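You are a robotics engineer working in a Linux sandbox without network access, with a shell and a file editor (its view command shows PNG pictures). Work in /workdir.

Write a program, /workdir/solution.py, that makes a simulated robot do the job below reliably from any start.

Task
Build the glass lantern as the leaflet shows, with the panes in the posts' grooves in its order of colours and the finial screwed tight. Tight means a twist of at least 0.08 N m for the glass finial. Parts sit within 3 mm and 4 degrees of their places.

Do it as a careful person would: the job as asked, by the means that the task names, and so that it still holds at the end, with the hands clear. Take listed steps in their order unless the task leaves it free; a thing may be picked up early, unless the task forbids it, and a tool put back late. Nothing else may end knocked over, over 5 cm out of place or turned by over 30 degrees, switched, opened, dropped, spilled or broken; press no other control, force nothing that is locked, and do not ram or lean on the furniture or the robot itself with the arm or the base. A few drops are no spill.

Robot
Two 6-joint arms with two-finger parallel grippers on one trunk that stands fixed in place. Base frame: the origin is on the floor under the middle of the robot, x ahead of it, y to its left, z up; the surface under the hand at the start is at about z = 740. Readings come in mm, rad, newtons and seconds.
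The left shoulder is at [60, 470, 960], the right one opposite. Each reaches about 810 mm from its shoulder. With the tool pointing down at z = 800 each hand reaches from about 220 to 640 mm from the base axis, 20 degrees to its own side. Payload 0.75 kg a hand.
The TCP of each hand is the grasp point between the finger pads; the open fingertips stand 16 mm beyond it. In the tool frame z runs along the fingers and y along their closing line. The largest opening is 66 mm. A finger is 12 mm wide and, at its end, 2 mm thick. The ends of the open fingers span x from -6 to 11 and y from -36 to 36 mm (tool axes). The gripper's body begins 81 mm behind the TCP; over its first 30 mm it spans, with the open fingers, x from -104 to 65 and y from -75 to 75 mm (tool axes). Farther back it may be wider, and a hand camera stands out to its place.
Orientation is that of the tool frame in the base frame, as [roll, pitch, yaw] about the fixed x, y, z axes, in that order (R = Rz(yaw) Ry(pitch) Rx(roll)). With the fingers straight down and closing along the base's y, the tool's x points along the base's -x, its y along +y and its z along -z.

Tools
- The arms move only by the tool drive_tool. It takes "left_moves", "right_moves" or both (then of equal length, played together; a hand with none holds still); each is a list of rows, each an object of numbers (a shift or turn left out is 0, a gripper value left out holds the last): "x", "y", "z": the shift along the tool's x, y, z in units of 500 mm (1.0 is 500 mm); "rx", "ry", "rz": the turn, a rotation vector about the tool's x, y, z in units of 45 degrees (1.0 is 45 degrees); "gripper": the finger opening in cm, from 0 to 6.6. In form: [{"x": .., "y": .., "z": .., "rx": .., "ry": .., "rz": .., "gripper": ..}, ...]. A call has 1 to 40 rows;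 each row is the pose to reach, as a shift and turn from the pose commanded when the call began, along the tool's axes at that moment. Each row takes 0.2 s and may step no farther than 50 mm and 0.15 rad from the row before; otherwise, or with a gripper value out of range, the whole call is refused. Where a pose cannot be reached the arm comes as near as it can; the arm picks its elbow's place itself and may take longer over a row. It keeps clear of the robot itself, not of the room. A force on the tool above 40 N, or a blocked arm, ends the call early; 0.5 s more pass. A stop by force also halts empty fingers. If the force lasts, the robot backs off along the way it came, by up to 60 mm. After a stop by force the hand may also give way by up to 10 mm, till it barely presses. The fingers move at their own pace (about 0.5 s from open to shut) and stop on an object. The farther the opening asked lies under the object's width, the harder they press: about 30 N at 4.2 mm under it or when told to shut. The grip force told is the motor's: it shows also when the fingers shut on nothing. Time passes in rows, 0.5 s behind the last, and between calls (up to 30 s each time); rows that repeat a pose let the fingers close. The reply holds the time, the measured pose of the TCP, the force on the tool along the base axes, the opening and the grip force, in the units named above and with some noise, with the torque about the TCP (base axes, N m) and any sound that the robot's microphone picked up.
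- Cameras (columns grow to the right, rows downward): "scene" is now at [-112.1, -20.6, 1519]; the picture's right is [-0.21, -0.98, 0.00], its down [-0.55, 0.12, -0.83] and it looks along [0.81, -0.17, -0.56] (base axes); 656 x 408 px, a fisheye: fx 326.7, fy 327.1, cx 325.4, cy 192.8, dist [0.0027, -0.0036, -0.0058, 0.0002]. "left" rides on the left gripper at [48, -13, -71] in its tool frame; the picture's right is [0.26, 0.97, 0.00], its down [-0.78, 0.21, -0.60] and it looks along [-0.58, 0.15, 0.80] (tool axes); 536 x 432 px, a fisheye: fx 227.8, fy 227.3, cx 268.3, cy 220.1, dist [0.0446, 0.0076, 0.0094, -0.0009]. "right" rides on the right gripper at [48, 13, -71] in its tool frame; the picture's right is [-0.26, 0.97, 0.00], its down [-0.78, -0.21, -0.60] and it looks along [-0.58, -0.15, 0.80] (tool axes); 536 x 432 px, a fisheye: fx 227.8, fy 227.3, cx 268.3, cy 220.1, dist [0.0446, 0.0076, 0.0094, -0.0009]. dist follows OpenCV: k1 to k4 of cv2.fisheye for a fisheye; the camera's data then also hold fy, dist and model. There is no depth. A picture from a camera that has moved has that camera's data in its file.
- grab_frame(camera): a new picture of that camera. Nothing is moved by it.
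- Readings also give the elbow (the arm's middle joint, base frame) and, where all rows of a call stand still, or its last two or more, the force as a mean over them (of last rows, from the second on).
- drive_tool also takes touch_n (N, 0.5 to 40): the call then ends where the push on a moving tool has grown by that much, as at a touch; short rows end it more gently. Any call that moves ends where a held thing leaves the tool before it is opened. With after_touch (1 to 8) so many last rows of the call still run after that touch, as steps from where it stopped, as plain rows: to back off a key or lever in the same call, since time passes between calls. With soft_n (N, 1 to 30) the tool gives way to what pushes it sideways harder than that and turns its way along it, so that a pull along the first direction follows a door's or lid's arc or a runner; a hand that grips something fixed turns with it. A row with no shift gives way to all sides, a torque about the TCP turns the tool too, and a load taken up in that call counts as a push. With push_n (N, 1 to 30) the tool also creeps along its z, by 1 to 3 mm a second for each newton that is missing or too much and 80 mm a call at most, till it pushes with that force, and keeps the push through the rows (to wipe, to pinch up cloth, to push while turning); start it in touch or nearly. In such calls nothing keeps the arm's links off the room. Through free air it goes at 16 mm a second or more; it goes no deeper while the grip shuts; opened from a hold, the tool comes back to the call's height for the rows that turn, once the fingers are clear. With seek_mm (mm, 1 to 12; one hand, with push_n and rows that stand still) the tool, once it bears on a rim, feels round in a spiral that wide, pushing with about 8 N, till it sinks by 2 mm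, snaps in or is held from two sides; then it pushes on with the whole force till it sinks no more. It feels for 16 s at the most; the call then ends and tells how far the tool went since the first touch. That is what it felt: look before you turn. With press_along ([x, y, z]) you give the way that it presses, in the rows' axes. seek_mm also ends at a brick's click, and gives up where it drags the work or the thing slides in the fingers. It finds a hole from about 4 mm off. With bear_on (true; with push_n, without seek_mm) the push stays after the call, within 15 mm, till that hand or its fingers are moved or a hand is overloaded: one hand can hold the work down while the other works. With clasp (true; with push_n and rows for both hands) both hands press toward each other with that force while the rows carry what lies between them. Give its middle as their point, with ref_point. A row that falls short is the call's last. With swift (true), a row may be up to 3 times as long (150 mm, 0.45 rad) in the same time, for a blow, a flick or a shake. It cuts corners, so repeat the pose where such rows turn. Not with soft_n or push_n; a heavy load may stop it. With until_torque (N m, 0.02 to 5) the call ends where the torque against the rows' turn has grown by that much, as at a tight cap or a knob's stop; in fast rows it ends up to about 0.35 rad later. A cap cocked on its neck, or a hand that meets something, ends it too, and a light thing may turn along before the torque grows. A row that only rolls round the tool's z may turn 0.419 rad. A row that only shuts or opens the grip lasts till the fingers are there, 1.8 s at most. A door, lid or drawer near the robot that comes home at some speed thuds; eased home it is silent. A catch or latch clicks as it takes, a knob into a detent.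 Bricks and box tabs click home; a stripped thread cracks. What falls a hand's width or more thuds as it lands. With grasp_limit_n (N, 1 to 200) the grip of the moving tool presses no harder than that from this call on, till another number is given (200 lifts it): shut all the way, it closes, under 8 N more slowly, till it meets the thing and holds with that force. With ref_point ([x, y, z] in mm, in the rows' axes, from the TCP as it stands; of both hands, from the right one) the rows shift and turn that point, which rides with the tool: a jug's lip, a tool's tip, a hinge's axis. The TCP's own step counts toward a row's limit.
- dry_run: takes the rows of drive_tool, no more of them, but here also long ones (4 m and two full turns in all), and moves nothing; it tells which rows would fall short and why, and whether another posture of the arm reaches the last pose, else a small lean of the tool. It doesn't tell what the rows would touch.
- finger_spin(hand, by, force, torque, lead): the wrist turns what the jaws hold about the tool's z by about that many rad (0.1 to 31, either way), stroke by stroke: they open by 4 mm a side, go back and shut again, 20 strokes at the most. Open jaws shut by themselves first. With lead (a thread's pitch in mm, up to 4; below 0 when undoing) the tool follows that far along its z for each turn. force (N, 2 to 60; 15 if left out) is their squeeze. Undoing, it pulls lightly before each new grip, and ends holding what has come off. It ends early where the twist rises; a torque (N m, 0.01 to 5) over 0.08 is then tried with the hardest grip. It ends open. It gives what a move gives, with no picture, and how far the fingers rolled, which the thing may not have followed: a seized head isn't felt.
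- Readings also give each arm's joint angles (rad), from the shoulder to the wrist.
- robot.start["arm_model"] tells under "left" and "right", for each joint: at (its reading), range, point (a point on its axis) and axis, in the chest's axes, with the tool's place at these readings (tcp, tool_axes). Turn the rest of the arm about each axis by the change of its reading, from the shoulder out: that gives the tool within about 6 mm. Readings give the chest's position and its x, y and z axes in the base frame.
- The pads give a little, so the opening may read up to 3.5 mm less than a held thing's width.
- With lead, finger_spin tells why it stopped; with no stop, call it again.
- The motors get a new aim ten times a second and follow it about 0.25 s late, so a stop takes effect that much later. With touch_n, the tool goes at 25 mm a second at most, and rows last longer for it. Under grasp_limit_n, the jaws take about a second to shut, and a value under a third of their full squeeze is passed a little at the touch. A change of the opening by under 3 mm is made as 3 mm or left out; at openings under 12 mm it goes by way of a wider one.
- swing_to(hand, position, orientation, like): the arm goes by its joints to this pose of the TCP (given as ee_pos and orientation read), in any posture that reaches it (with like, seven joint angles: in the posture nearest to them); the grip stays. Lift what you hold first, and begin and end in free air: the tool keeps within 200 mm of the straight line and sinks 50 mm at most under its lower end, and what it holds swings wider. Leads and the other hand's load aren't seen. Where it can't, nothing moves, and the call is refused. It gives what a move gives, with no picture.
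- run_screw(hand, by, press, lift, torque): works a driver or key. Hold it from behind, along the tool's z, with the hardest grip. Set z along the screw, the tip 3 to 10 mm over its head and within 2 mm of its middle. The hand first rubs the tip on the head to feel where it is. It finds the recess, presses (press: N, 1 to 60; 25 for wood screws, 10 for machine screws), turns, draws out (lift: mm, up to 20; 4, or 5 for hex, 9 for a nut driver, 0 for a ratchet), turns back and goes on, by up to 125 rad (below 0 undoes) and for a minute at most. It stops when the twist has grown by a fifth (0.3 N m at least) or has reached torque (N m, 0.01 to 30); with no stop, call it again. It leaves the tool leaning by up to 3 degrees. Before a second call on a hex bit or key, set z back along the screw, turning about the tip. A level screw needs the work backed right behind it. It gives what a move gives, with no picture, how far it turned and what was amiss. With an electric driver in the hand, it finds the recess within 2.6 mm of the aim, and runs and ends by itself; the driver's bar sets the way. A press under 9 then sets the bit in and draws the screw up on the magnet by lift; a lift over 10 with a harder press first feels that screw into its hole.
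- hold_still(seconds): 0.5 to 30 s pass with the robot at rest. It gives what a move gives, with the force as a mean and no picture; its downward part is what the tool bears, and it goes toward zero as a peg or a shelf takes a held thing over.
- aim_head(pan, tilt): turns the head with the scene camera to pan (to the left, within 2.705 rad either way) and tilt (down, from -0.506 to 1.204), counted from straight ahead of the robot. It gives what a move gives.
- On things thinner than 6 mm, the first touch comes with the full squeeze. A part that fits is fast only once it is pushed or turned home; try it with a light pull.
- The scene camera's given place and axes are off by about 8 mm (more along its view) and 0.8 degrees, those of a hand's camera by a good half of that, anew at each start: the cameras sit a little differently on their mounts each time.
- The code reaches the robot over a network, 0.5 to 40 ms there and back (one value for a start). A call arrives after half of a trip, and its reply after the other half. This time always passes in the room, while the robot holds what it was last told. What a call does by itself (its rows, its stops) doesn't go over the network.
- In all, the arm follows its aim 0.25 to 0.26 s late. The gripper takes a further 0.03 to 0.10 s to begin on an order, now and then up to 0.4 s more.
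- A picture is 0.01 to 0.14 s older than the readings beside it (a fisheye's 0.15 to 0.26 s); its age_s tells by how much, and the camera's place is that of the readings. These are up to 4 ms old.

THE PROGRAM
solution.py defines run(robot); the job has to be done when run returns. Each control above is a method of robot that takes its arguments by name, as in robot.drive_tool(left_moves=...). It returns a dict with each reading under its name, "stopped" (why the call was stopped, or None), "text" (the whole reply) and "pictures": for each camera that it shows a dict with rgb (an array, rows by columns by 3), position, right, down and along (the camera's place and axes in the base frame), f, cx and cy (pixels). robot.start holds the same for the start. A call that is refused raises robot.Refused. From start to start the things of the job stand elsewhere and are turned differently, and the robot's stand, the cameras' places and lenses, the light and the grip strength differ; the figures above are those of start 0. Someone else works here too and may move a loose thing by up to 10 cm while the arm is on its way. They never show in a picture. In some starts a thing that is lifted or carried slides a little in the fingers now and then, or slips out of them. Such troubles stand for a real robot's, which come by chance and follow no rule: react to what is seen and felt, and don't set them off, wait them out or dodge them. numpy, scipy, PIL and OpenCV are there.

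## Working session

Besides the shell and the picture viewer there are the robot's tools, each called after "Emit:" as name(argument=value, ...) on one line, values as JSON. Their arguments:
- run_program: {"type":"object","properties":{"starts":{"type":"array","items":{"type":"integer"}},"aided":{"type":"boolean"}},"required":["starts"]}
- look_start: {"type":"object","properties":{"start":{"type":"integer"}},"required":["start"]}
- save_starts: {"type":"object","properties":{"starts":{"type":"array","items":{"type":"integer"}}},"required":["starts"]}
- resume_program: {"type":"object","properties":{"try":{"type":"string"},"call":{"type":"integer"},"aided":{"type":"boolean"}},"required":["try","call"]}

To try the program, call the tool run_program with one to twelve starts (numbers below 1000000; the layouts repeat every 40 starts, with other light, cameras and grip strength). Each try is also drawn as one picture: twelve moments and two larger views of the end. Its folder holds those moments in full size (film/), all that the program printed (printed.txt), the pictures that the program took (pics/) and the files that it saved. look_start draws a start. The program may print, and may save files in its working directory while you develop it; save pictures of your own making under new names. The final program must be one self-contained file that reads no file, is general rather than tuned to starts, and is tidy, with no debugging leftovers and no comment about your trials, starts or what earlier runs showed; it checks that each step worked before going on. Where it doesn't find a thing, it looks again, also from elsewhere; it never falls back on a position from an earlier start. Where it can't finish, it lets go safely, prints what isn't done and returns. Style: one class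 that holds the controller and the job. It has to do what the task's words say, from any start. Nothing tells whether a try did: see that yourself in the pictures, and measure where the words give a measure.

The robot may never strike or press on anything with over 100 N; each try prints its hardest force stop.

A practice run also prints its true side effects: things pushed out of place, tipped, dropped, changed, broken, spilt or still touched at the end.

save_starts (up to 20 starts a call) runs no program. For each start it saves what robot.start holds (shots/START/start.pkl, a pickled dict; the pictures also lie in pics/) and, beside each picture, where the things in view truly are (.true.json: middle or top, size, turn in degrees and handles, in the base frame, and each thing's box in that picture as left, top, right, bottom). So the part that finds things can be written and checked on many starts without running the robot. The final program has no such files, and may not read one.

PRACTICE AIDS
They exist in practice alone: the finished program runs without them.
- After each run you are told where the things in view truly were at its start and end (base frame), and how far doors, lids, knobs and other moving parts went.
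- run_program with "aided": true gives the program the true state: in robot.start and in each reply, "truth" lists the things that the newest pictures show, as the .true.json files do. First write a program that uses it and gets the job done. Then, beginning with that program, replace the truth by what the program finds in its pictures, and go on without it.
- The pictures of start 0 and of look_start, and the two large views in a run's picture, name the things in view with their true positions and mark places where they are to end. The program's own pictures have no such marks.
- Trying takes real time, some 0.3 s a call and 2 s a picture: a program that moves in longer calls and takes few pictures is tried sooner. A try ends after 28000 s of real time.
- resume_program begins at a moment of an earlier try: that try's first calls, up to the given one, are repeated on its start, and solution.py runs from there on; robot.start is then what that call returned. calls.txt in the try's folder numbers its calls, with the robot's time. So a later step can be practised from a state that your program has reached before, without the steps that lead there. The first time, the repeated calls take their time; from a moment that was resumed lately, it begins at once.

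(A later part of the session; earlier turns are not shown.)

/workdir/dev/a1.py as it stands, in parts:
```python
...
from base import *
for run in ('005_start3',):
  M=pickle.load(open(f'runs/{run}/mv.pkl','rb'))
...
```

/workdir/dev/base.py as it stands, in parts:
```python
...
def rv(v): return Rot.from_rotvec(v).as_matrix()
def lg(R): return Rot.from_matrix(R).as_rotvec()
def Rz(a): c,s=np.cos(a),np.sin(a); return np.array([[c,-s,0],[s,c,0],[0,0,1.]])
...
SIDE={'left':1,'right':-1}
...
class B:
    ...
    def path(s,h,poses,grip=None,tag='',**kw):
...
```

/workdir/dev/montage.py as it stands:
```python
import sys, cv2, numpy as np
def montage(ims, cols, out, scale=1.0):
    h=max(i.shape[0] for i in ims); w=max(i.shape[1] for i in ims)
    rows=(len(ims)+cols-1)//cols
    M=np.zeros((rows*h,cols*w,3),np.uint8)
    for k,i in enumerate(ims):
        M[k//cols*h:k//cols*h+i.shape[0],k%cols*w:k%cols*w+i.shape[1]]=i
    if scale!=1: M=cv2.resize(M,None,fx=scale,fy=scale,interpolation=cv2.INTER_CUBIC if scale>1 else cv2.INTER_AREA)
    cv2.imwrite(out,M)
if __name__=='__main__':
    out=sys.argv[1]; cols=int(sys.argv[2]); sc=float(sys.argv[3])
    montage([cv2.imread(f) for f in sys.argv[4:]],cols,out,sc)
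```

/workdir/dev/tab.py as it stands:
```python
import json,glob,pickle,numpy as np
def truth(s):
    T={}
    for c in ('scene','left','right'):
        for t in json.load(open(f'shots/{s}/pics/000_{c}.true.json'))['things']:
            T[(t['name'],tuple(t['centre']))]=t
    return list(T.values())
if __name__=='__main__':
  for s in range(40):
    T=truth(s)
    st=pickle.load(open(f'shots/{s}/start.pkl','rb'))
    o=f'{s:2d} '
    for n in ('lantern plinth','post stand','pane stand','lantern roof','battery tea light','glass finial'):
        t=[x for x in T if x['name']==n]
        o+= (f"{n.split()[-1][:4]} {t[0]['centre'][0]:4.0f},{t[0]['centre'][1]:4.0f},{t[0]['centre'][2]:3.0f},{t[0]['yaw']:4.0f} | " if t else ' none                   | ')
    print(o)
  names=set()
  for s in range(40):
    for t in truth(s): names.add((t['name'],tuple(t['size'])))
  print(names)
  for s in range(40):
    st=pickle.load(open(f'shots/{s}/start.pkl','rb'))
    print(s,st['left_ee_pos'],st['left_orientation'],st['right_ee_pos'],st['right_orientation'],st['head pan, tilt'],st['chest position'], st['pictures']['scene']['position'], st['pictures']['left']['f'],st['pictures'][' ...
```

View /workdir/tmp/m.png

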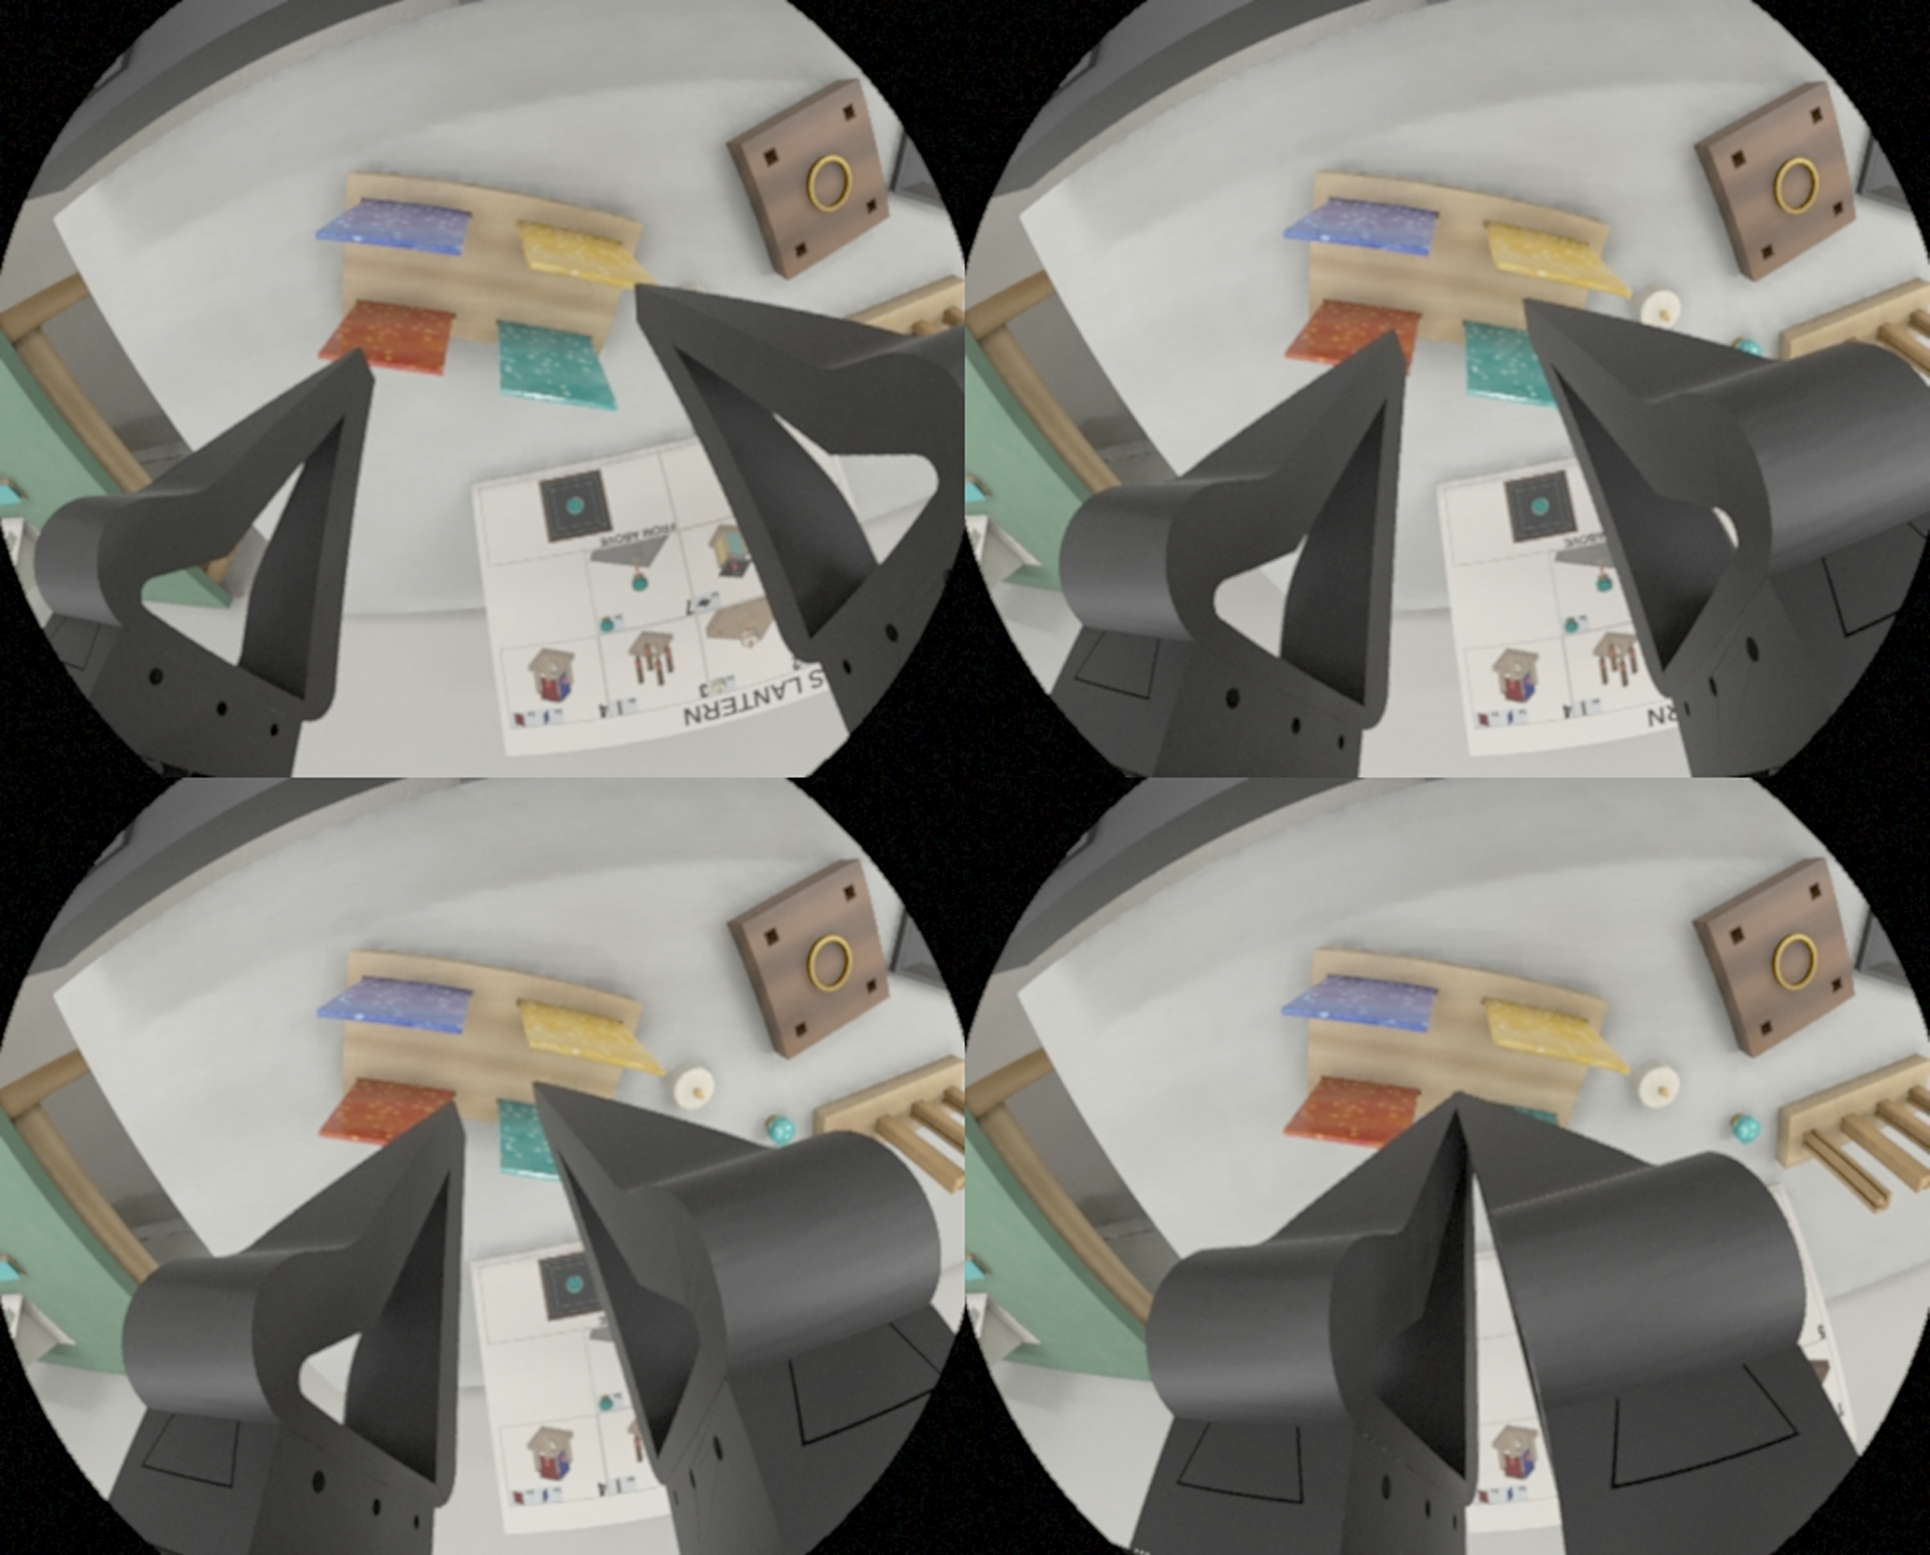

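```bash
cd /workdir; cat > dev/vis.py <<'E'
import sys; sys.path.insert(0,'dev')
from base import *
def T(R=np.eye(3),p=(0,0,0)):
    M=np.eye(4); M[:3,:3]=R; M[:3,3]=p; return M
def inv(M): return T(M[:3,:3].T,-M[:3,:3].T@M[:3,3])
def app(M,P): return P@M[:3,:3].T+M[:3,3]
def tw(x): return T(rv(x[3:6]),x[:3])
def campose(p):
    R=np.c_[p['right'],p['down'],p['along']]; u,_,v=np.linalg.svd(R); return T(u@v,p['position'])
def proj(p,P):
    r=np.hypot(P[...,0],P[...,1])+1e-9; t=np.arctan2(r,P[...,2]); k=p['dist']; t2=t*t
    d=t*(1+t2*(k[0]+t2*(k[1]+t2*(k[2]+t2*k[3]))))/r
    return np.stack([p['cx']+p['f']*d*P[...,0],p['cy']+p['fy']*d*P[...,1]],-1)
def unproj(p,uv):
    uv=np.asarray(uv,float); x=(uv[...,0]-p['cx'])/p['f']; y=(uv[...,1]-p['cy'])/p['fy']; d=np.hypot(x,y)+1e-12; t=d.copy(); k=p['dist']
    for _ in range(12):
        t2=t*t; t=d/(1+t2*(k[0]+t2*(k[1]+t2*(k[2]+t2*k[3]))))
    return np.stack([np.sin(t)*x/d,np.sin(t)*y/d,np.cos(t)],-1)
class Model:
    def __init__(s): s.P=[]; s.D=[]; s.solids=[]; s.tag=[]
    def line(s,a,b,n,tag=''):
        a=np.array(a,float); b=np.array(b,float); t=(np.arange(n)+.5)/n
        m=min(0.3,1.0/max(np.linalg.norm(b-a),1e-6)); t=m+t*(1-2*m)
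        s.P.append(a+t[:,None]*(b-a)); s.D.append(np.tile((b-a)/np.linalg.norm(b-a),(n,1))); s.tag+=[tag]*n
    def loop(s,xy,z,n,tag=''):
        for i in range(len(xy)): s.line([*xy[i-1],z],[*xy[i],z],n if np.isscalar(n) else n[i%len(n)],tag)
    def circle(s,r,z,n=36,tag=''):
        a=np.arange(n)*2*np.pi/n
        s.P.append(np.c_[r*np.cos(a),r*np.sin(a),0*a+z]); s.D.append(np.c_[-np.sin(a),np.cos(a),0*a]); s.tag+=[tag]*n
    def box(s,hx,hy,z0,z1,c=(0,0)):
        s.solids.append(np.array([[1,0,0,hx+c[0]],[-1,0,0,hx-c[0]],[0,1,0,hy+c[1]],[0,-1,0,hy-c[1]],[0,0,1,z1],[0,0,-1,-z0]],float))
    def cone(s,r0,r1,z0,z1,n=16):
        a=np.arange(n)*2*np.pi/n; k=(r0-r1)/(z1-z0); c=1 if n==4 else np.cos(np.pi/n)
        S=np.c_[np.cos(a),np.sin(a),0*a+k,0*a+r0*c+k*z0]/np.hypot(1,k)
        s.solids.append(np.r_[S,[[0,0,1,z1],[0,0,-1,-z0]]])
    def done(s): s.P=np.concatenate(s.P); s.D=np.concatenate(s.D); s.tag=np.array(s.tag); return s
def rect(hx,hy,c=(0,0)): return [(c[0]+hx,c[1]+hy),(c[0]-hx,c[1]+hy),(c[0]-hx,c[1]-hy),(c[0]+hx,c[1]-hy)]
def slab(m,hx,hy,z0,z1,nx,ny,nz=3,bottom=True):
    m.box(hx,hy,z0,z1); m.loop(rect(hx,hy),z1,[ny,nx],'top')
    if bottom: m.loop(rect(hx,hy),z0,[ny,nx],'bottom')
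    if nz:
        for x,y in rect(hx,hy): m.line([x,y,z0],[x,y,z1],nz,'vert')
DIM=dict(pl_w=64,pl_h=26,pl_s=44,pl_sw=5.5,pl_ro=23,pl_ri=20.5,pl_rh=30,
  po_w=9,po_l=129,po_g=3,po_d=5,po_t=14,
  pa_w=38.5,pa_t=2,pa_h=113,
  ro_w=58,ro_h=6,ro_w1=54,ro_w2=42,ro_h2=20,ro_r=16,ro_h3=42,ro_b=0,
  ps_x=110,ps_y=35,ps_h=22,as_x=108,as_y=60,as_h=26,
  tl_r=19,tl_h=18,fi_r=14,fi_h=20)
def model(name,d=DIM):
    m=Model()
    if name=='plinth':
        slab(m,d['pl_w'],d['pl_w'],0,d['pl_h'],24,24)
        for c in rect(d['pl_s'],d['pl_s']): m.loop(rect(d['pl_sw'],d['pl_sw'],c),d['pl_h'],4,'socket')
        m.circle(d['pl_ro'],d['pl_rh'],36,'ringo'); m.circle(d['pl_ri'],d['pl_rh'],36,'ringi')
    if name=='post':
        w,g,e,L=d['po_w'],d['po_g'],d['po_w']-d['po_d'],d['po_l']
        out=[(w,w),(g,w),(g,e),(-g,e),(-g,w),(-w,w),(-w,-w),(w,-w),(w,-g),(e,-g),(e,g),(w,g)]
        m.loop(out,L,[2,2,2,2,2,2,7,7,2,2,2,2],'top'); m.box(w,w,d['po_t'],L)
        for i,(x,y) in enumerate(out):
            if i not in (2,3,9,10): m.line([x,y,d['po_t']],[x,y,L],16,'vert' if i in (0,5,6,7) else 'groove')
    if name=='pane': slab(m,d['pa_w'],d['pa_t'],0,d['pa_h'],16,1,16)
    if name=='roof':
        slab(m,d['ro_w'],d['ro_w'],d['ro_b'],d['ro_h'],24,24,0)
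        m.loop(rect(d['ro_w2'],d['ro_w2']),d['ro_h2'],16,'flat'); m.cone(d['ro_w1'],d['ro_w2'],d['ro_h'],d['ro_h2'],4)
        m.circle(d['ro_r'],d['ro_h3'],30,'boss'); m.cone(d['ro_r'],d['ro_r'],d['ro_h2'],d['ro_h3'])
    if name=='post stand': slab(m,d['ps_x'],d['ps_y'],0,d['ps_h'],36,12)
    if name=='pane stand': slab(m,d['as_x'],d['as_y'],0,d['as_h'],36,20)
    if name=='light': m.circle(d['tl_r'],d['tl_h'],30,'top'); m.circle(d['tl_r'],0,30,'bottom'); m.cone(d['tl_r'],d['tl_r'],0,d['tl_h'])
    if name=='finial': m.circle(d['fi_r'],d['fi_h'],24,'top')
    return m.done()
def kind(n):
    for k in ('post stand','pane stand','plinth','post','pane','roof','light','finial'):
        if k in n: return k
def truth_objs(tr):
    return [(kind(t['name']),T(Rz(np.radians(t['yaw'])),[*t['centre'][:2],t['foot_top_z'][0]])) for t in tr if kind(t['name'])]
def hidden(eye,P,solids,eps=0.25):
    hid=np.zeros(len(P),bool); D=P-eye
    for S in solids:
        a=(S[:,3]-eps-S[:,:3]@eye)[None]; b=D@S[:,:3].T
        with np.errstate(divide='ignore',invalid='ignore'): t=a/b
        lo=np.where(b<0,t,0).max(1); hi=np.where(b>0,t,1).min(1)
        hid|=(np.maximum(lo,0)<np.minimum(hi,1))
    return hid
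def world_solids(objs,models):
    out=[]
    for k,M in objs:
        for S in models[k].solids:
            n=S[:,:3]@M[:3,:3].T; out.append(np.c_[n,S[:,3]+n@M[:3,3]])
    return out
def overlay(pic,C,objs,models,sc=3,gamma=0.7):
    im=cv2.resize((255*(pic['rgb'][:,:,::-1]/255.)**gamma).astype(np.uint8),None,fx=sc,fy=sc,interpolation=cv2.INTER_CUBIC)
    sol=world_solids(objs,models)
    for k,M in objs:
        P=app(M,models[k].P); v=~hidden(C[:3,3],P,sol); uv=proj(pic,app(inv(C),P[v]))
        for u in (uv+.5)*sc-.5: cv2.circle(im,(int(u[0]*16),int(u[1]*16)),16,(255,0,255),-1,cv2.LINE_AA,4)
    return im
E
cat > dev/a2.py <<'E'
from vis import *
from montage import montage
from tab import truth
L=pickle.load(open('runs/005_start43/log.pkl','rb'))
objs=truth_objs(truth(3)); models={k:model(k) for k,_ in objs}
montage([overlay(L[i]['pic'],campose(L[i]['pic']),objs,models,1.2) for i in (0,8,12,20,31,40)],3,'tmp/m.png')
E
python3 dev/a2.py
```

```text
(no output)
```

View /workdir/tmp/m.png

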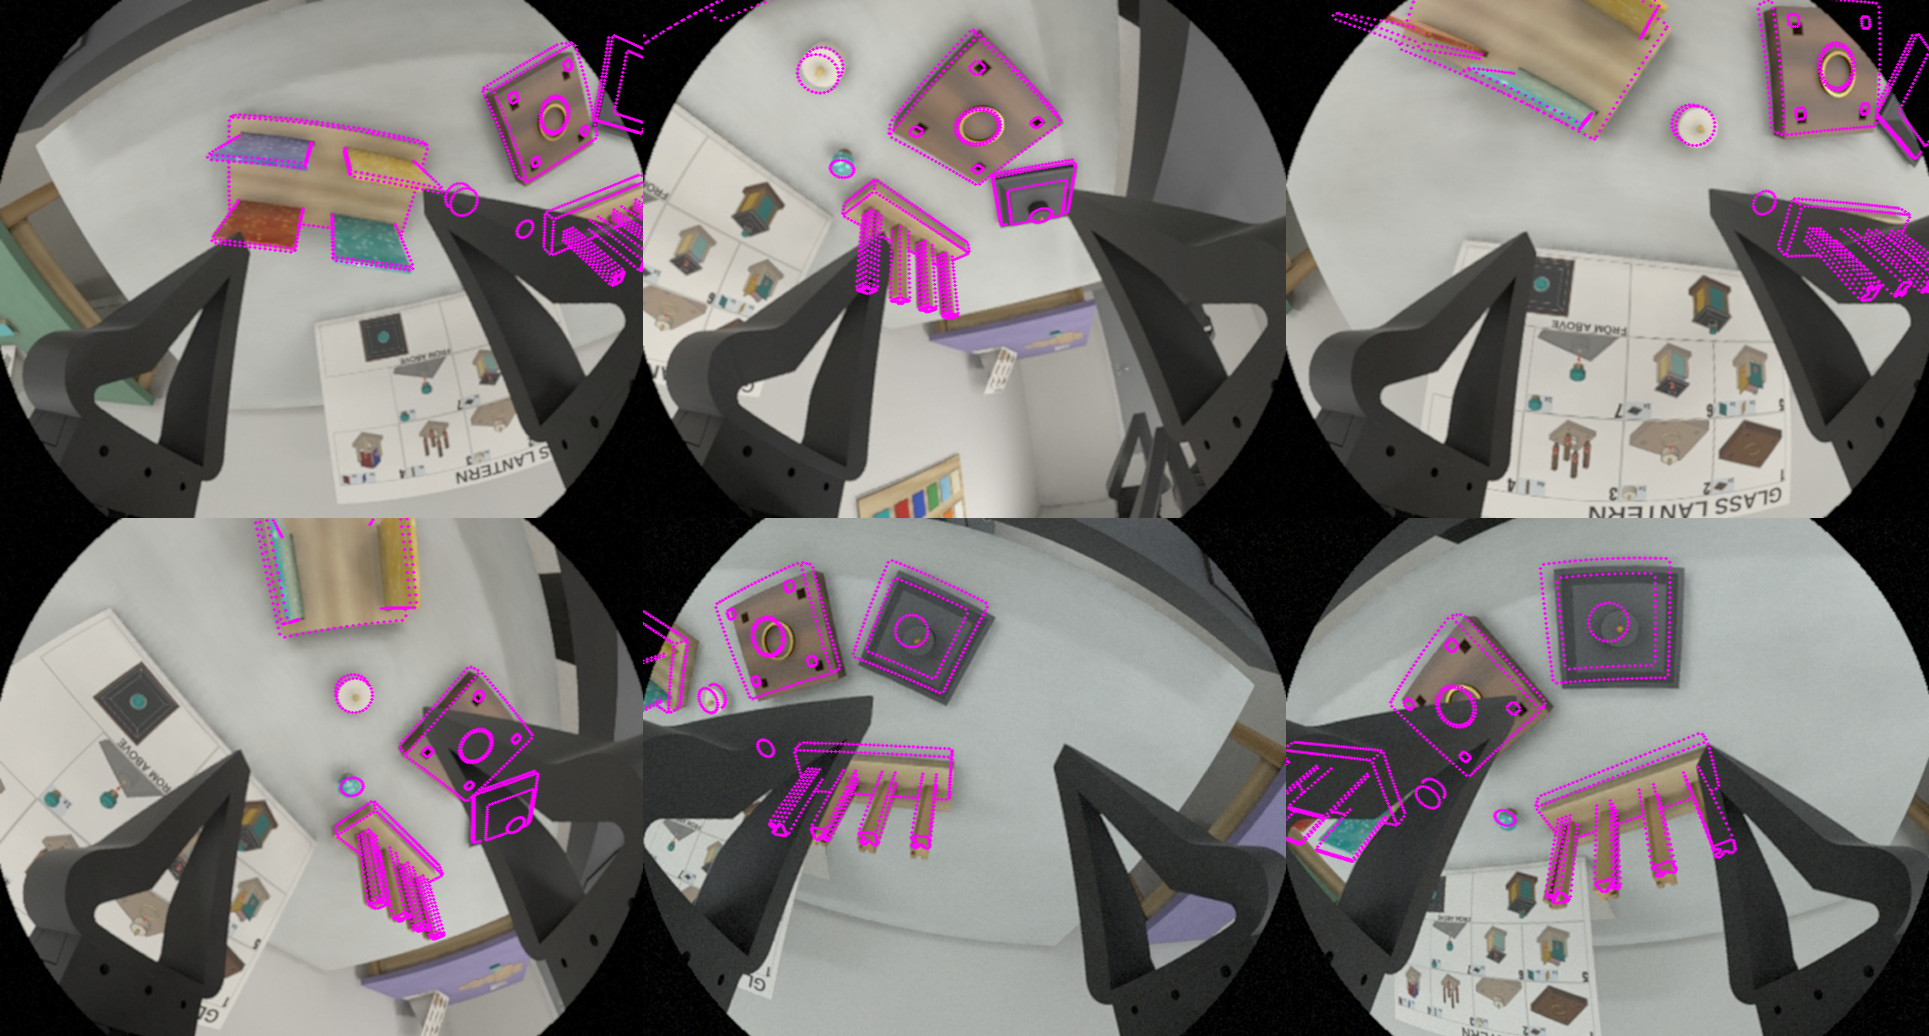

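```bash
cd /workdir; cat >> dev/vis.py <<'E'
def prep(pic):
    if 'im' not in pic:
        pic['im']=cv2.GaussianBlur(pic['rgb'].astype(np.float32),(0,0),0.6)
    return pic['im']
def search(pic,uv,nrm,r,mask=None,sig=None):
    """strongest colour step along each normal: offset px, strength"""
    im=prep(pic); s=np.arange(-r-1.5,r+1.51,0.5); tan=np.c_[-nrm[:,1],nrm[:,0]]
    acc=0
    for t in (-1,0,1):
        Q=(uv+t*tan)[:,None]+s[None,:,None]*nrm[:,None]
        acc=acc+cv2.remap(im,Q[...,0].astype(np.float32),Q[...,1].astype(np.float32),cv2.INTER_CUBIC)/3
    g=np.linalg.norm(acc[:,4:]-acc[:,:-4],axis=2)/2; s=s[2:-2]
    pk=(g[:,1:-1]>=g[:,:-2])&(g[:,1:-1]>g[:,2:])
    sc=np.where(pk,g[:,1:-1],0)*np.exp(-0.5*(s[1:-1]/(sig or r*0.7))**2)
    i=sc.argmax(1)+1; k=np.arange(len(uv)); a,b,c=g[k,i-1],g[k,i],g[k,i+1]
    off=s[i]+0.25*(a-c)/np.minimum(a-2*b+c,-1e-6); st=np.where(sc.max(1)>0,b,0)
    ok=np.ones(len(uv),bool)
    if mask is not None:
        for q in (uv,uv+off[:,None]*nrm):
            x=np.clip(q[:,0].round().astype(int),0,mask.shape[1]-1); y=np.clip(q[:,1].round().astype(int),0,mask.shape[0]-1); ok&=mask[y,x]
    return np.clip(off,-r-1,r+1),st*ok
def border_mask(pic):
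    h,w=pic['rgb'].shape[:2]; y,x=np.mgrid[:h,:w]
    return (x>3)&(y>3)&(x<w-4)&(y<h-4)&(np.hypot(x-pic['cx'],y-pic['cy'])<pic['f']*1.14)
def measure(pic,C,objs,models,r,mask):
    sol=world_solids(objs,models); out=[]; Ci=inv(C)
    for j,(k,M) in enumerate(objs):
        m=models[k]; P=app(M,m.P); Pc=app(Ci,P); uv=proj(pic,Pc)
        idx=np.flatnonzero((Pc[:,2]>10)&(np.abs(uv-[268,216])<[264,212]).all(1))
        if not len(idx): continue
        idx=idx[~hidden(C[:3,3],P[idx],sol)]
        if not len(idx): continue
        d=proj(pic,app(Ci@M,m.P[idx]+0.1*m.D[idx]))-uv[idx]; l=np.linalg.norm(d,axis=1)+1e-9; n=np.c_[-d[:,1],d[:,0]]/l[:,None]
        off,st=search(pic,uv[idx],n,r,mask); ok=st>3
        if ok.sum(): out.append((j,idx[ok],(uv[idx]+off[:,None]*n)[ok],n[ok],np.minimum(st[ok]/12,1)))
    return out
def resid(pic,C,objs,models,meas):
    Ci=inv(C)
    return np.concatenate([((proj(pic,app(Ci@objs[j][1],models[objs[j][0]].P[idx]))-q)*n).sum(1) for j,idx,q,n,w in meas])
def fitcam(pic,C,objs,models,mask,rs=(14,10,7,5,3,2)):
    C0=C
    for r in rs:
        meas=measure(pic,C,objs,models,r,mask); w0=np.concatenate([m[4] for m in meas])
        for it in range(4):
            e=resid(pic,C,objs,models,meas); J=np.stack([(resid(pic,C@tw(np.eye(6)[i]*h),objs,models,meas)-e)/h for i,h in enumerate([.01]*3+[1e-4]*3)],1)
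            w=w0/(1+(e/(0.25*r))**2)**2
            D=inv(C0)@C; x=np.r_[D[:3,3],lg(D[:3,:3])]; pr=np.diag([1/8.**2]*3+[1/0.06**2]*3)*r*r
            C=C@tw(-np.linalg.solve(J.T@(J*w[:,None])+pr,J.T@(w*e)+pr@x))
    return C,e,w
def finger_mask(L,cam):
    A=np.percentile(np.stack([l['pic']['rgb'].max(2) for l in L if l['cam']==cam and l['tag']=='view']),85,axis=0)
    return cv2.erode((A>75).astype(np.uint8),np.ones((7,7),np.uint8)).astype(bool)
E
cat > dev/ba.py <<'E'
from vis import *
from montage import montage
from tab import truth
import scipy.sparse as sp, scipy.sparse.linalg as spl
objs0=truth_objs(truth(3)); d=dict(DIM); mk=lambda d:{k:model(k,d) for k,_ in objs0}; models=mk(d)
V=[]
for run in ('005_start3','005_start43'):
    L=pickle.load(open(f'runs/{run}/log.pkl','rb'))
    masks={c:finger_mask(L,c)&border_mask(L[0]['pic']) for c in SIDE}
    for l in L:
        if l['tag']!='view': continue
        C,e,w=fitcam(l['pic'],campose(l['pic']),objs0,models,masks[l['cam']])
        V.append(dict(run=run,l=l,pic=l['pic'],C=C,mask=masks[l['cam']]))
keys=[k for k in d if k not in('pl_w','po_t','ro_w1','ro_b','pl_rh','po_l')]
objs=list(objs0); lens={(r,c):np.zeros(4) for r in ('005_start3','005_start43') for c in SIDE}; lk=list(lens)
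def lpic(v,x):
    p=dict(v['pic']); p['f']*=1+x[0]; p['fy']*=1+x[0]; p['cx']+=x[1]; p['cy']+=x[2]; p['dist']=p['dist']+[x[3],0,0,0]; return p
FREE_LENS=len(sys.argv)>1
for r in (4,3,3,2,2,1.5,1.5,1.5):
    nk=len(keys); no=6*len(objs); N=nk+no+16+6*len(V); H=np.zeros((N,N)); g=np.zeros(N); E=[];W=[];TG=[]
    dm=[mk({**d,k:d[k]+.01}) for k in keys]
    for vi,v in enumerate(V):
        prep(v['pic']); li=lk.index((v['run'],v['l']['cam'])); lx=lens[lk[li]]; pic=lpic(v,lx); C=v['C']
        meas=measure(pic,C,objs,models,r,v['mask']); e=resid(pic,C,objs,models,meas); w=np.concatenate([m[4] for m in meas])/(1+(e/(0.3*r))**2)**2
        oj=np.concatenate([[m[0]]*len(m[1]) for m in meas]); TG+= [objs[m[0]][0]+':'+t for m in meas for t in models[objs[m[0]][0]].tag[m[1]]]
        cols=list(range(nk+no)); J=[(resid(pic,C,objs,m,meas)-e)/.01 for m in dm]
        hs=[.01]*3+[1e-4]*3
        Jo=[(resid(pic,C,[(k,M@tw(np.eye(6)[i]*h)) for k,M in objs],models,meas)-e)/h for i,h in enumerate(hs)]
        for j in range(len(objs)): J+=[x*(oj==j) for x in Jo]
        J+=[(resid(lpic(v,lx+np.eye(4)[i]*1e-4),C,objs,models,meas)-e)/1e-4 for i in range(4)]; cols+=list(nk+no+4*li+np.arange(4))
        J+=[(resid(pic,C@tw(np.eye(6)[i]*h),objs,models,meas)-e)/h for i,h in enumerate(hs)]; cols+=list(nk+no+16+6*vi+np.arange(6))
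        J=np.stack(J,1); H[np.ix_(cols,cols)]+=J.T@(J*w[:,None]); g[cols]+=J.T@(w*e); E.append(e); W.append(w); v['q']=(w.sum(),np.sqrt((w*e*e).sum()/w.sum()))
    H+=np.eye(N)*1e-3
    for j,(k,M) in enumerate(objs):
        D=inv(objs0[j][1])@M; x=np.r_[D[:3,3],lg(D[:3,:3])]
        s={'pane':[3,3,.01,.05,1e-4,.03],'post':[.4,.4,.01,.01,.01,.02]}.get(k,[.4,.4,.003,1e-5,1e-5,.01]); pr=1/np.array(s)**2; ii=nk+6*j+np.arange(6); H[ii,ii]+=pr; g[ii]+=pr*x
    ii=nk+no+np.arange(16); H[ii,ii]+=1e-3 if FREE_LENS else 1e12
    x=-np.linalg.solve(H,g)
    for i,k in enumerate(keys): d[k]+=x[i]
    objs=[(k,M@tw(x[nk+6*j:nk+6*j+6])) for j,(k,M) in enumerate(objs)]; models=mk(d)
    for i,k in enumerate(lk): lens[k]+=x[nk+no+4*i:nk+no+4*i+4]
    for vi,v in enumerate(V): v['C']=v['C']@tw(x[nk+no+16+6*vi:][:6])
    E=np.concatenate(E);W=np.concatenate(W); print(r,len(E),W.sum(),np.sqrt((W*E*E).sum()/W.sum()))
print({k:round(float(v),2) for k,v in d.items()}); print({k:np.round(v,4).tolist() for k,v in lens.items()})
TG=np.array(TG)
for t in np.unique(TG): s=TG==t; print(t,s.sum(),'w %.2f rms %.2f'%(W[s].mean(),np.sqrt((W*E*E)[s].sum()/W[s].sum())),end=' | ')
print()
for (k,M),(_,M0) in zip(objs,objs0): D=inv(M0)@M; print(k,D[:3,3],np.degrees(lg(D[:3,:3])))
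pickle.dump(dict(d=d,objs=objs,V=[dict(run=v['run'],cam=v['l']['cam'],C=v['C'],C0=campose(v['pic']),last=v['l']['last'],cmd=v['l']['cmd'],q=v['q']) for v in V]),open('tmp/ba.pkl','wb'))
E
time python3 dev/ba.py 1; time python3 dev/ba.py
```

```text
4 83323 44425.68748879178 0.5665906303398429
3 82324 44756.212330807655 0.41409838447991376
3 82390 47999.104129850544 0.3827975831270404
2 79437 42975.209128206814 0.2739942388992252
2 79347 44525.82881380729 0.2616359815183423
1.5 76318 39844.11387765093 0.21132429322513224
1.5 76337 40458.25950055491 0.20812347971708223
1.5 76336 40885.84082215252 0.20559804578316723
{'pl_w': 64.0, 'pl_h': 23.43, 'pl_s': 43.13, 'pl_sw': 5.66, 'pl_ro': 22.8, 'pl_ri': 19.17, 'pl_rh': 30.0, 'po_w': 8.81, 'po_l': 129.0, 'po_g': 2.62, 'po_d': 4.91, 'po_t': 14.0, 'pa_w': 38.33, 'pa_t': 1.85, 'pa_h': 112.61, 'ro_w': 58.27, 'ro_h': 9.93, 'ro_w1': 54.0, 'ro_w2': 39.79, 'ro_h2': 23.54, 'ro_r': 15.08, 'ro_h3': 42.69, 'ro_b': 0.0, 'ps_x': 110.41, 'ps_y': 35.37, 'ps_h': 21.07, 'as_x': 108.01, 'as_y': 60.15, 'as_h': 25.18, 'tl_r': 18.83, 'tl_h': 18.97, 'fi_r': 13.8, 'fi_h': 22.88}
{('005_start3', 'left'): [-0.0002, -0.5212, 1.5581, -0.0006], ('005_start3', 'right'): [0.0008, -0.3901, 1.3635, -0.0003], ('005_start43', 'left'): [0.0022, -0.8764, 1.5426, -0.0005], ('005_start43', 'right'): [-0.0002, -0.3037, 1.1724, -0.0002]}
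finial:top 1672 w 0.50 rms 0.23 | light:bottom 818 w 0.36 rms 0.24 | light:top 2017 w 0.65 rms 0.18 | pane stand:bottom 1707 w 0.52 rms 0.21 | pane stand:top 3504 w 0.56 rms 0.20 | pane stand:vert 279 w 0.54 rms 0.21 | pane:top 5077 w 0.46 rms 0.23 | pane:vert 5771 w 0.44 rms 0.24 | plinth:bottom 2306 w 0.72 rms 0.16 | plinth:ringi 2156 w 0.57 rms 0.21 | plinth:ringo 2150 w 0.56 rms 0.21 | plinth:socket 3616 w 0.73 rms 0.16 | plinth:top 5317 w 0.65 rms 0.17 | plinth:vert 434 w 0.62 rms 0.19 | post stand:bottom 2915 w 0.68 rms 0.17 | post stand:top 4578 w 0.68 rms 0.17 | post stand:vert 526 w 0.54 rms 0.21 | post:groove 4851 w 0.42 rms 0.24 | post:top 6425 w 0.37 rms 0.28 | post:vert 9755 w 0.47 rms 0.22 | roof:boss 1327 w 0.47 rms 0.22 | roof:bottom 1748 w 0.27 rms 0.34 | roof:flat 2878 w 0.56 rms 0.18 | roof:top 4509 w 0.68 rms 0.16 | 
plinth [-0.14 -0.43  0.  ] [ 0.   -0.    0.36]
post [-0.87  0.1  -0.  ] [ 0.15 -0.25 -0.51]
post [-0.82  0.23 -0.  ] [ 0.19 -0.08  0.34]
post [ 0.56  0.21 -0.  ] [-0.18 -0.26  0.74]
post [-0.43 -0.04 -0.  ] [0.06 0.25 0.68]
pane [ 1.13 -0.62  0.  ] [-1.41  0.   -0.26]
pane [ 1.8  -1.25  0.  ] [-1.45  0.   -0.32]
pane [ 1.16 -0.21  0.  ] [-0.95  0.   -0.46]
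pane [ 1.63 -0.75  0.  ] [-1.54  0.   -0.16]
light [1.25 0.19 0.  ] [ 0.  0. -0.]
roof [-0.22 -0.75  0.  ] [ 0.   -0.    0.15]
finial [-0.49  0.74  0.  ] [-0. -0.  0.]
pane stand [ 1.28  0.13 -0.  ] [ 0.    0.   -0.27]
post stand [-0.68  0.62  0.  ] [ 0.   -0.    0.53]
4 83323 44425.68748879178 0.5665906303398429
3 82318 44674.24819930506 0.41499045526347916
3 82408 47953.09686011971 0.3835193883859576
2 79425 42910.215738659834 0.2744600484159741
2 79369 44407.77818508474 0.2625078207828143
1.5 76325 39651.05316608612 0.21233509329190153
1.5 76312 40194.271424863444 0.20948734839637936
1.5 76336 40633.78893955583 0.2070107800365542
{'pl_w': 64.0, 'pl_h': 23.43, 'pl_s': 43.14, 'pl_sw': 5.66, 'pl_ro': 22.8, 'pl_ri': 19.17, 'pl_rh': 30.0, 'po_w': 8.8, 'po_l': 129.0, 'po_g': 2.62, 'po_d': 4.89, 'po_t': 14.0, 'pa_w': 38.34, 'pa_t': 1.85, 'pa_h': 112.55, 'ro_w': 58.31, 'ro_h': 9.95, 'ro_w1': 54.0, 'ro_w2': 39.8, 'ro_h2': 23.62, 'ro_r': 15.08, 'ro_h3': 42.74, 'ro_b': 0.0, 'ps_x': 110.37, 'ps_y': 35.39, 'ps_h': 21.1, 'as_x': 108.07, 'as_y': 60.19, 'as_h': 25.18, 'tl_r': 18.83, 'tl_h': 18.96, 'fi_r': 13.8, 'fi_h': 22.92}
{('005_start3', 'left'): [-0.0, -0.0, 0.0, -0.0], ('005_start3', 'right'): [0.0, -0.0, 0.0, -0.0], ('005_start43', 'left'): [0.0, -0.0, 0.0, -0.0], ('005_start43', 'right'): [-0.0, -0.0, 0.0, -0.0]}
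finial:top 1672 w 0.50 rms 0.23 | light:bottom 814 w 0.37 rms 0.24 | light:top 2023 w 0.64 rms 0.19 | pane stand:bottom 1706 w 0.52 rms 0.20 | pane stand:top 3499 w 0.56 rms 0.20 | pane stand:vert 286 w 0.50 rms 0.22 | pane:top 5077 w 0.46 rms 0.23 | pane:vert 5777 w 0.44 rms 0.24 | plinth:bottom 2305 w 0.72 rms 0.16 | plinth:ringi 2158 w 0.57 rms 0.21 | plinth:ringo 2146 w 0.56 rms 0.21 | plinth:socket 3608 w 0.73 rms 0.16 | plinth:top 5325 w 0.65 rms 0.17 | plinth:vert 428 w 0.62 rms 0.19 | post stand:bottom 2915 w 0.67 rms 0.17 | post stand:top 4584 w 0.68 rms 0.17 | post stand:vert 526 w 0.53 rms 0.22 | post:groove 4847 w 0.42 rms 0.24 | post:top 6424 w 0.36 rms 0.28 | post:vert 9769 w 0.46 rms 0.23 | roof:boss 1327 w 0.47 rms 0.23 | roof:bottom 1745 w 0.26 rms 0.34 | roof:flat 2879 w 0.56 rms 0.18 | roof:top 4496 w 0.66 rms 0.17 | 
plinth [-0.16 -0.46  0.  ] [ 0.   -0.    0.37]
post [-0.84  0.12 -0.  ] [ 0.16 -0.2  -0.63]
post [-0.82  0.24 -0.  ] [ 0.24 -0.03  0.31]
post [ 0.53  0.18 -0.  ] [-0.17 -0.32  0.72]
post [-0.42 -0.03 -0.  ] [0.06 0.32 0.63]
pane [ 1.08 -0.53 -0.  ] [-1.35  0.   -0.18]
pane [ 1.8  -1.22  0.  ] [-1.42  0.   -0.29]
pane [ 1.16 -0.12  0.  ] [-0.99  0.   -0.35]
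pane [ 1.66 -0.66  0.  ] [-1.53  0.   -0.13]
light [1.24 0.17 0.  ] [0. 0. 0.]
roof [-0.3  -0.78  0.  ] [ 0.   -0.    0.13]
finial [-0.44  0.72  0.  ] [-0. -0.  0.]
pane stand [ 1.34  0.22 -0.  ] [ 0.    0.   -0.22]
post stand [-0.69  0.66  0.  ] [ 0.   -0.    0.49]
real	0m35.215s
user	0m54.902s
sys	0m0.462s

real	0m32.726s
user	0m51.469s
sys	0m0.340s
```

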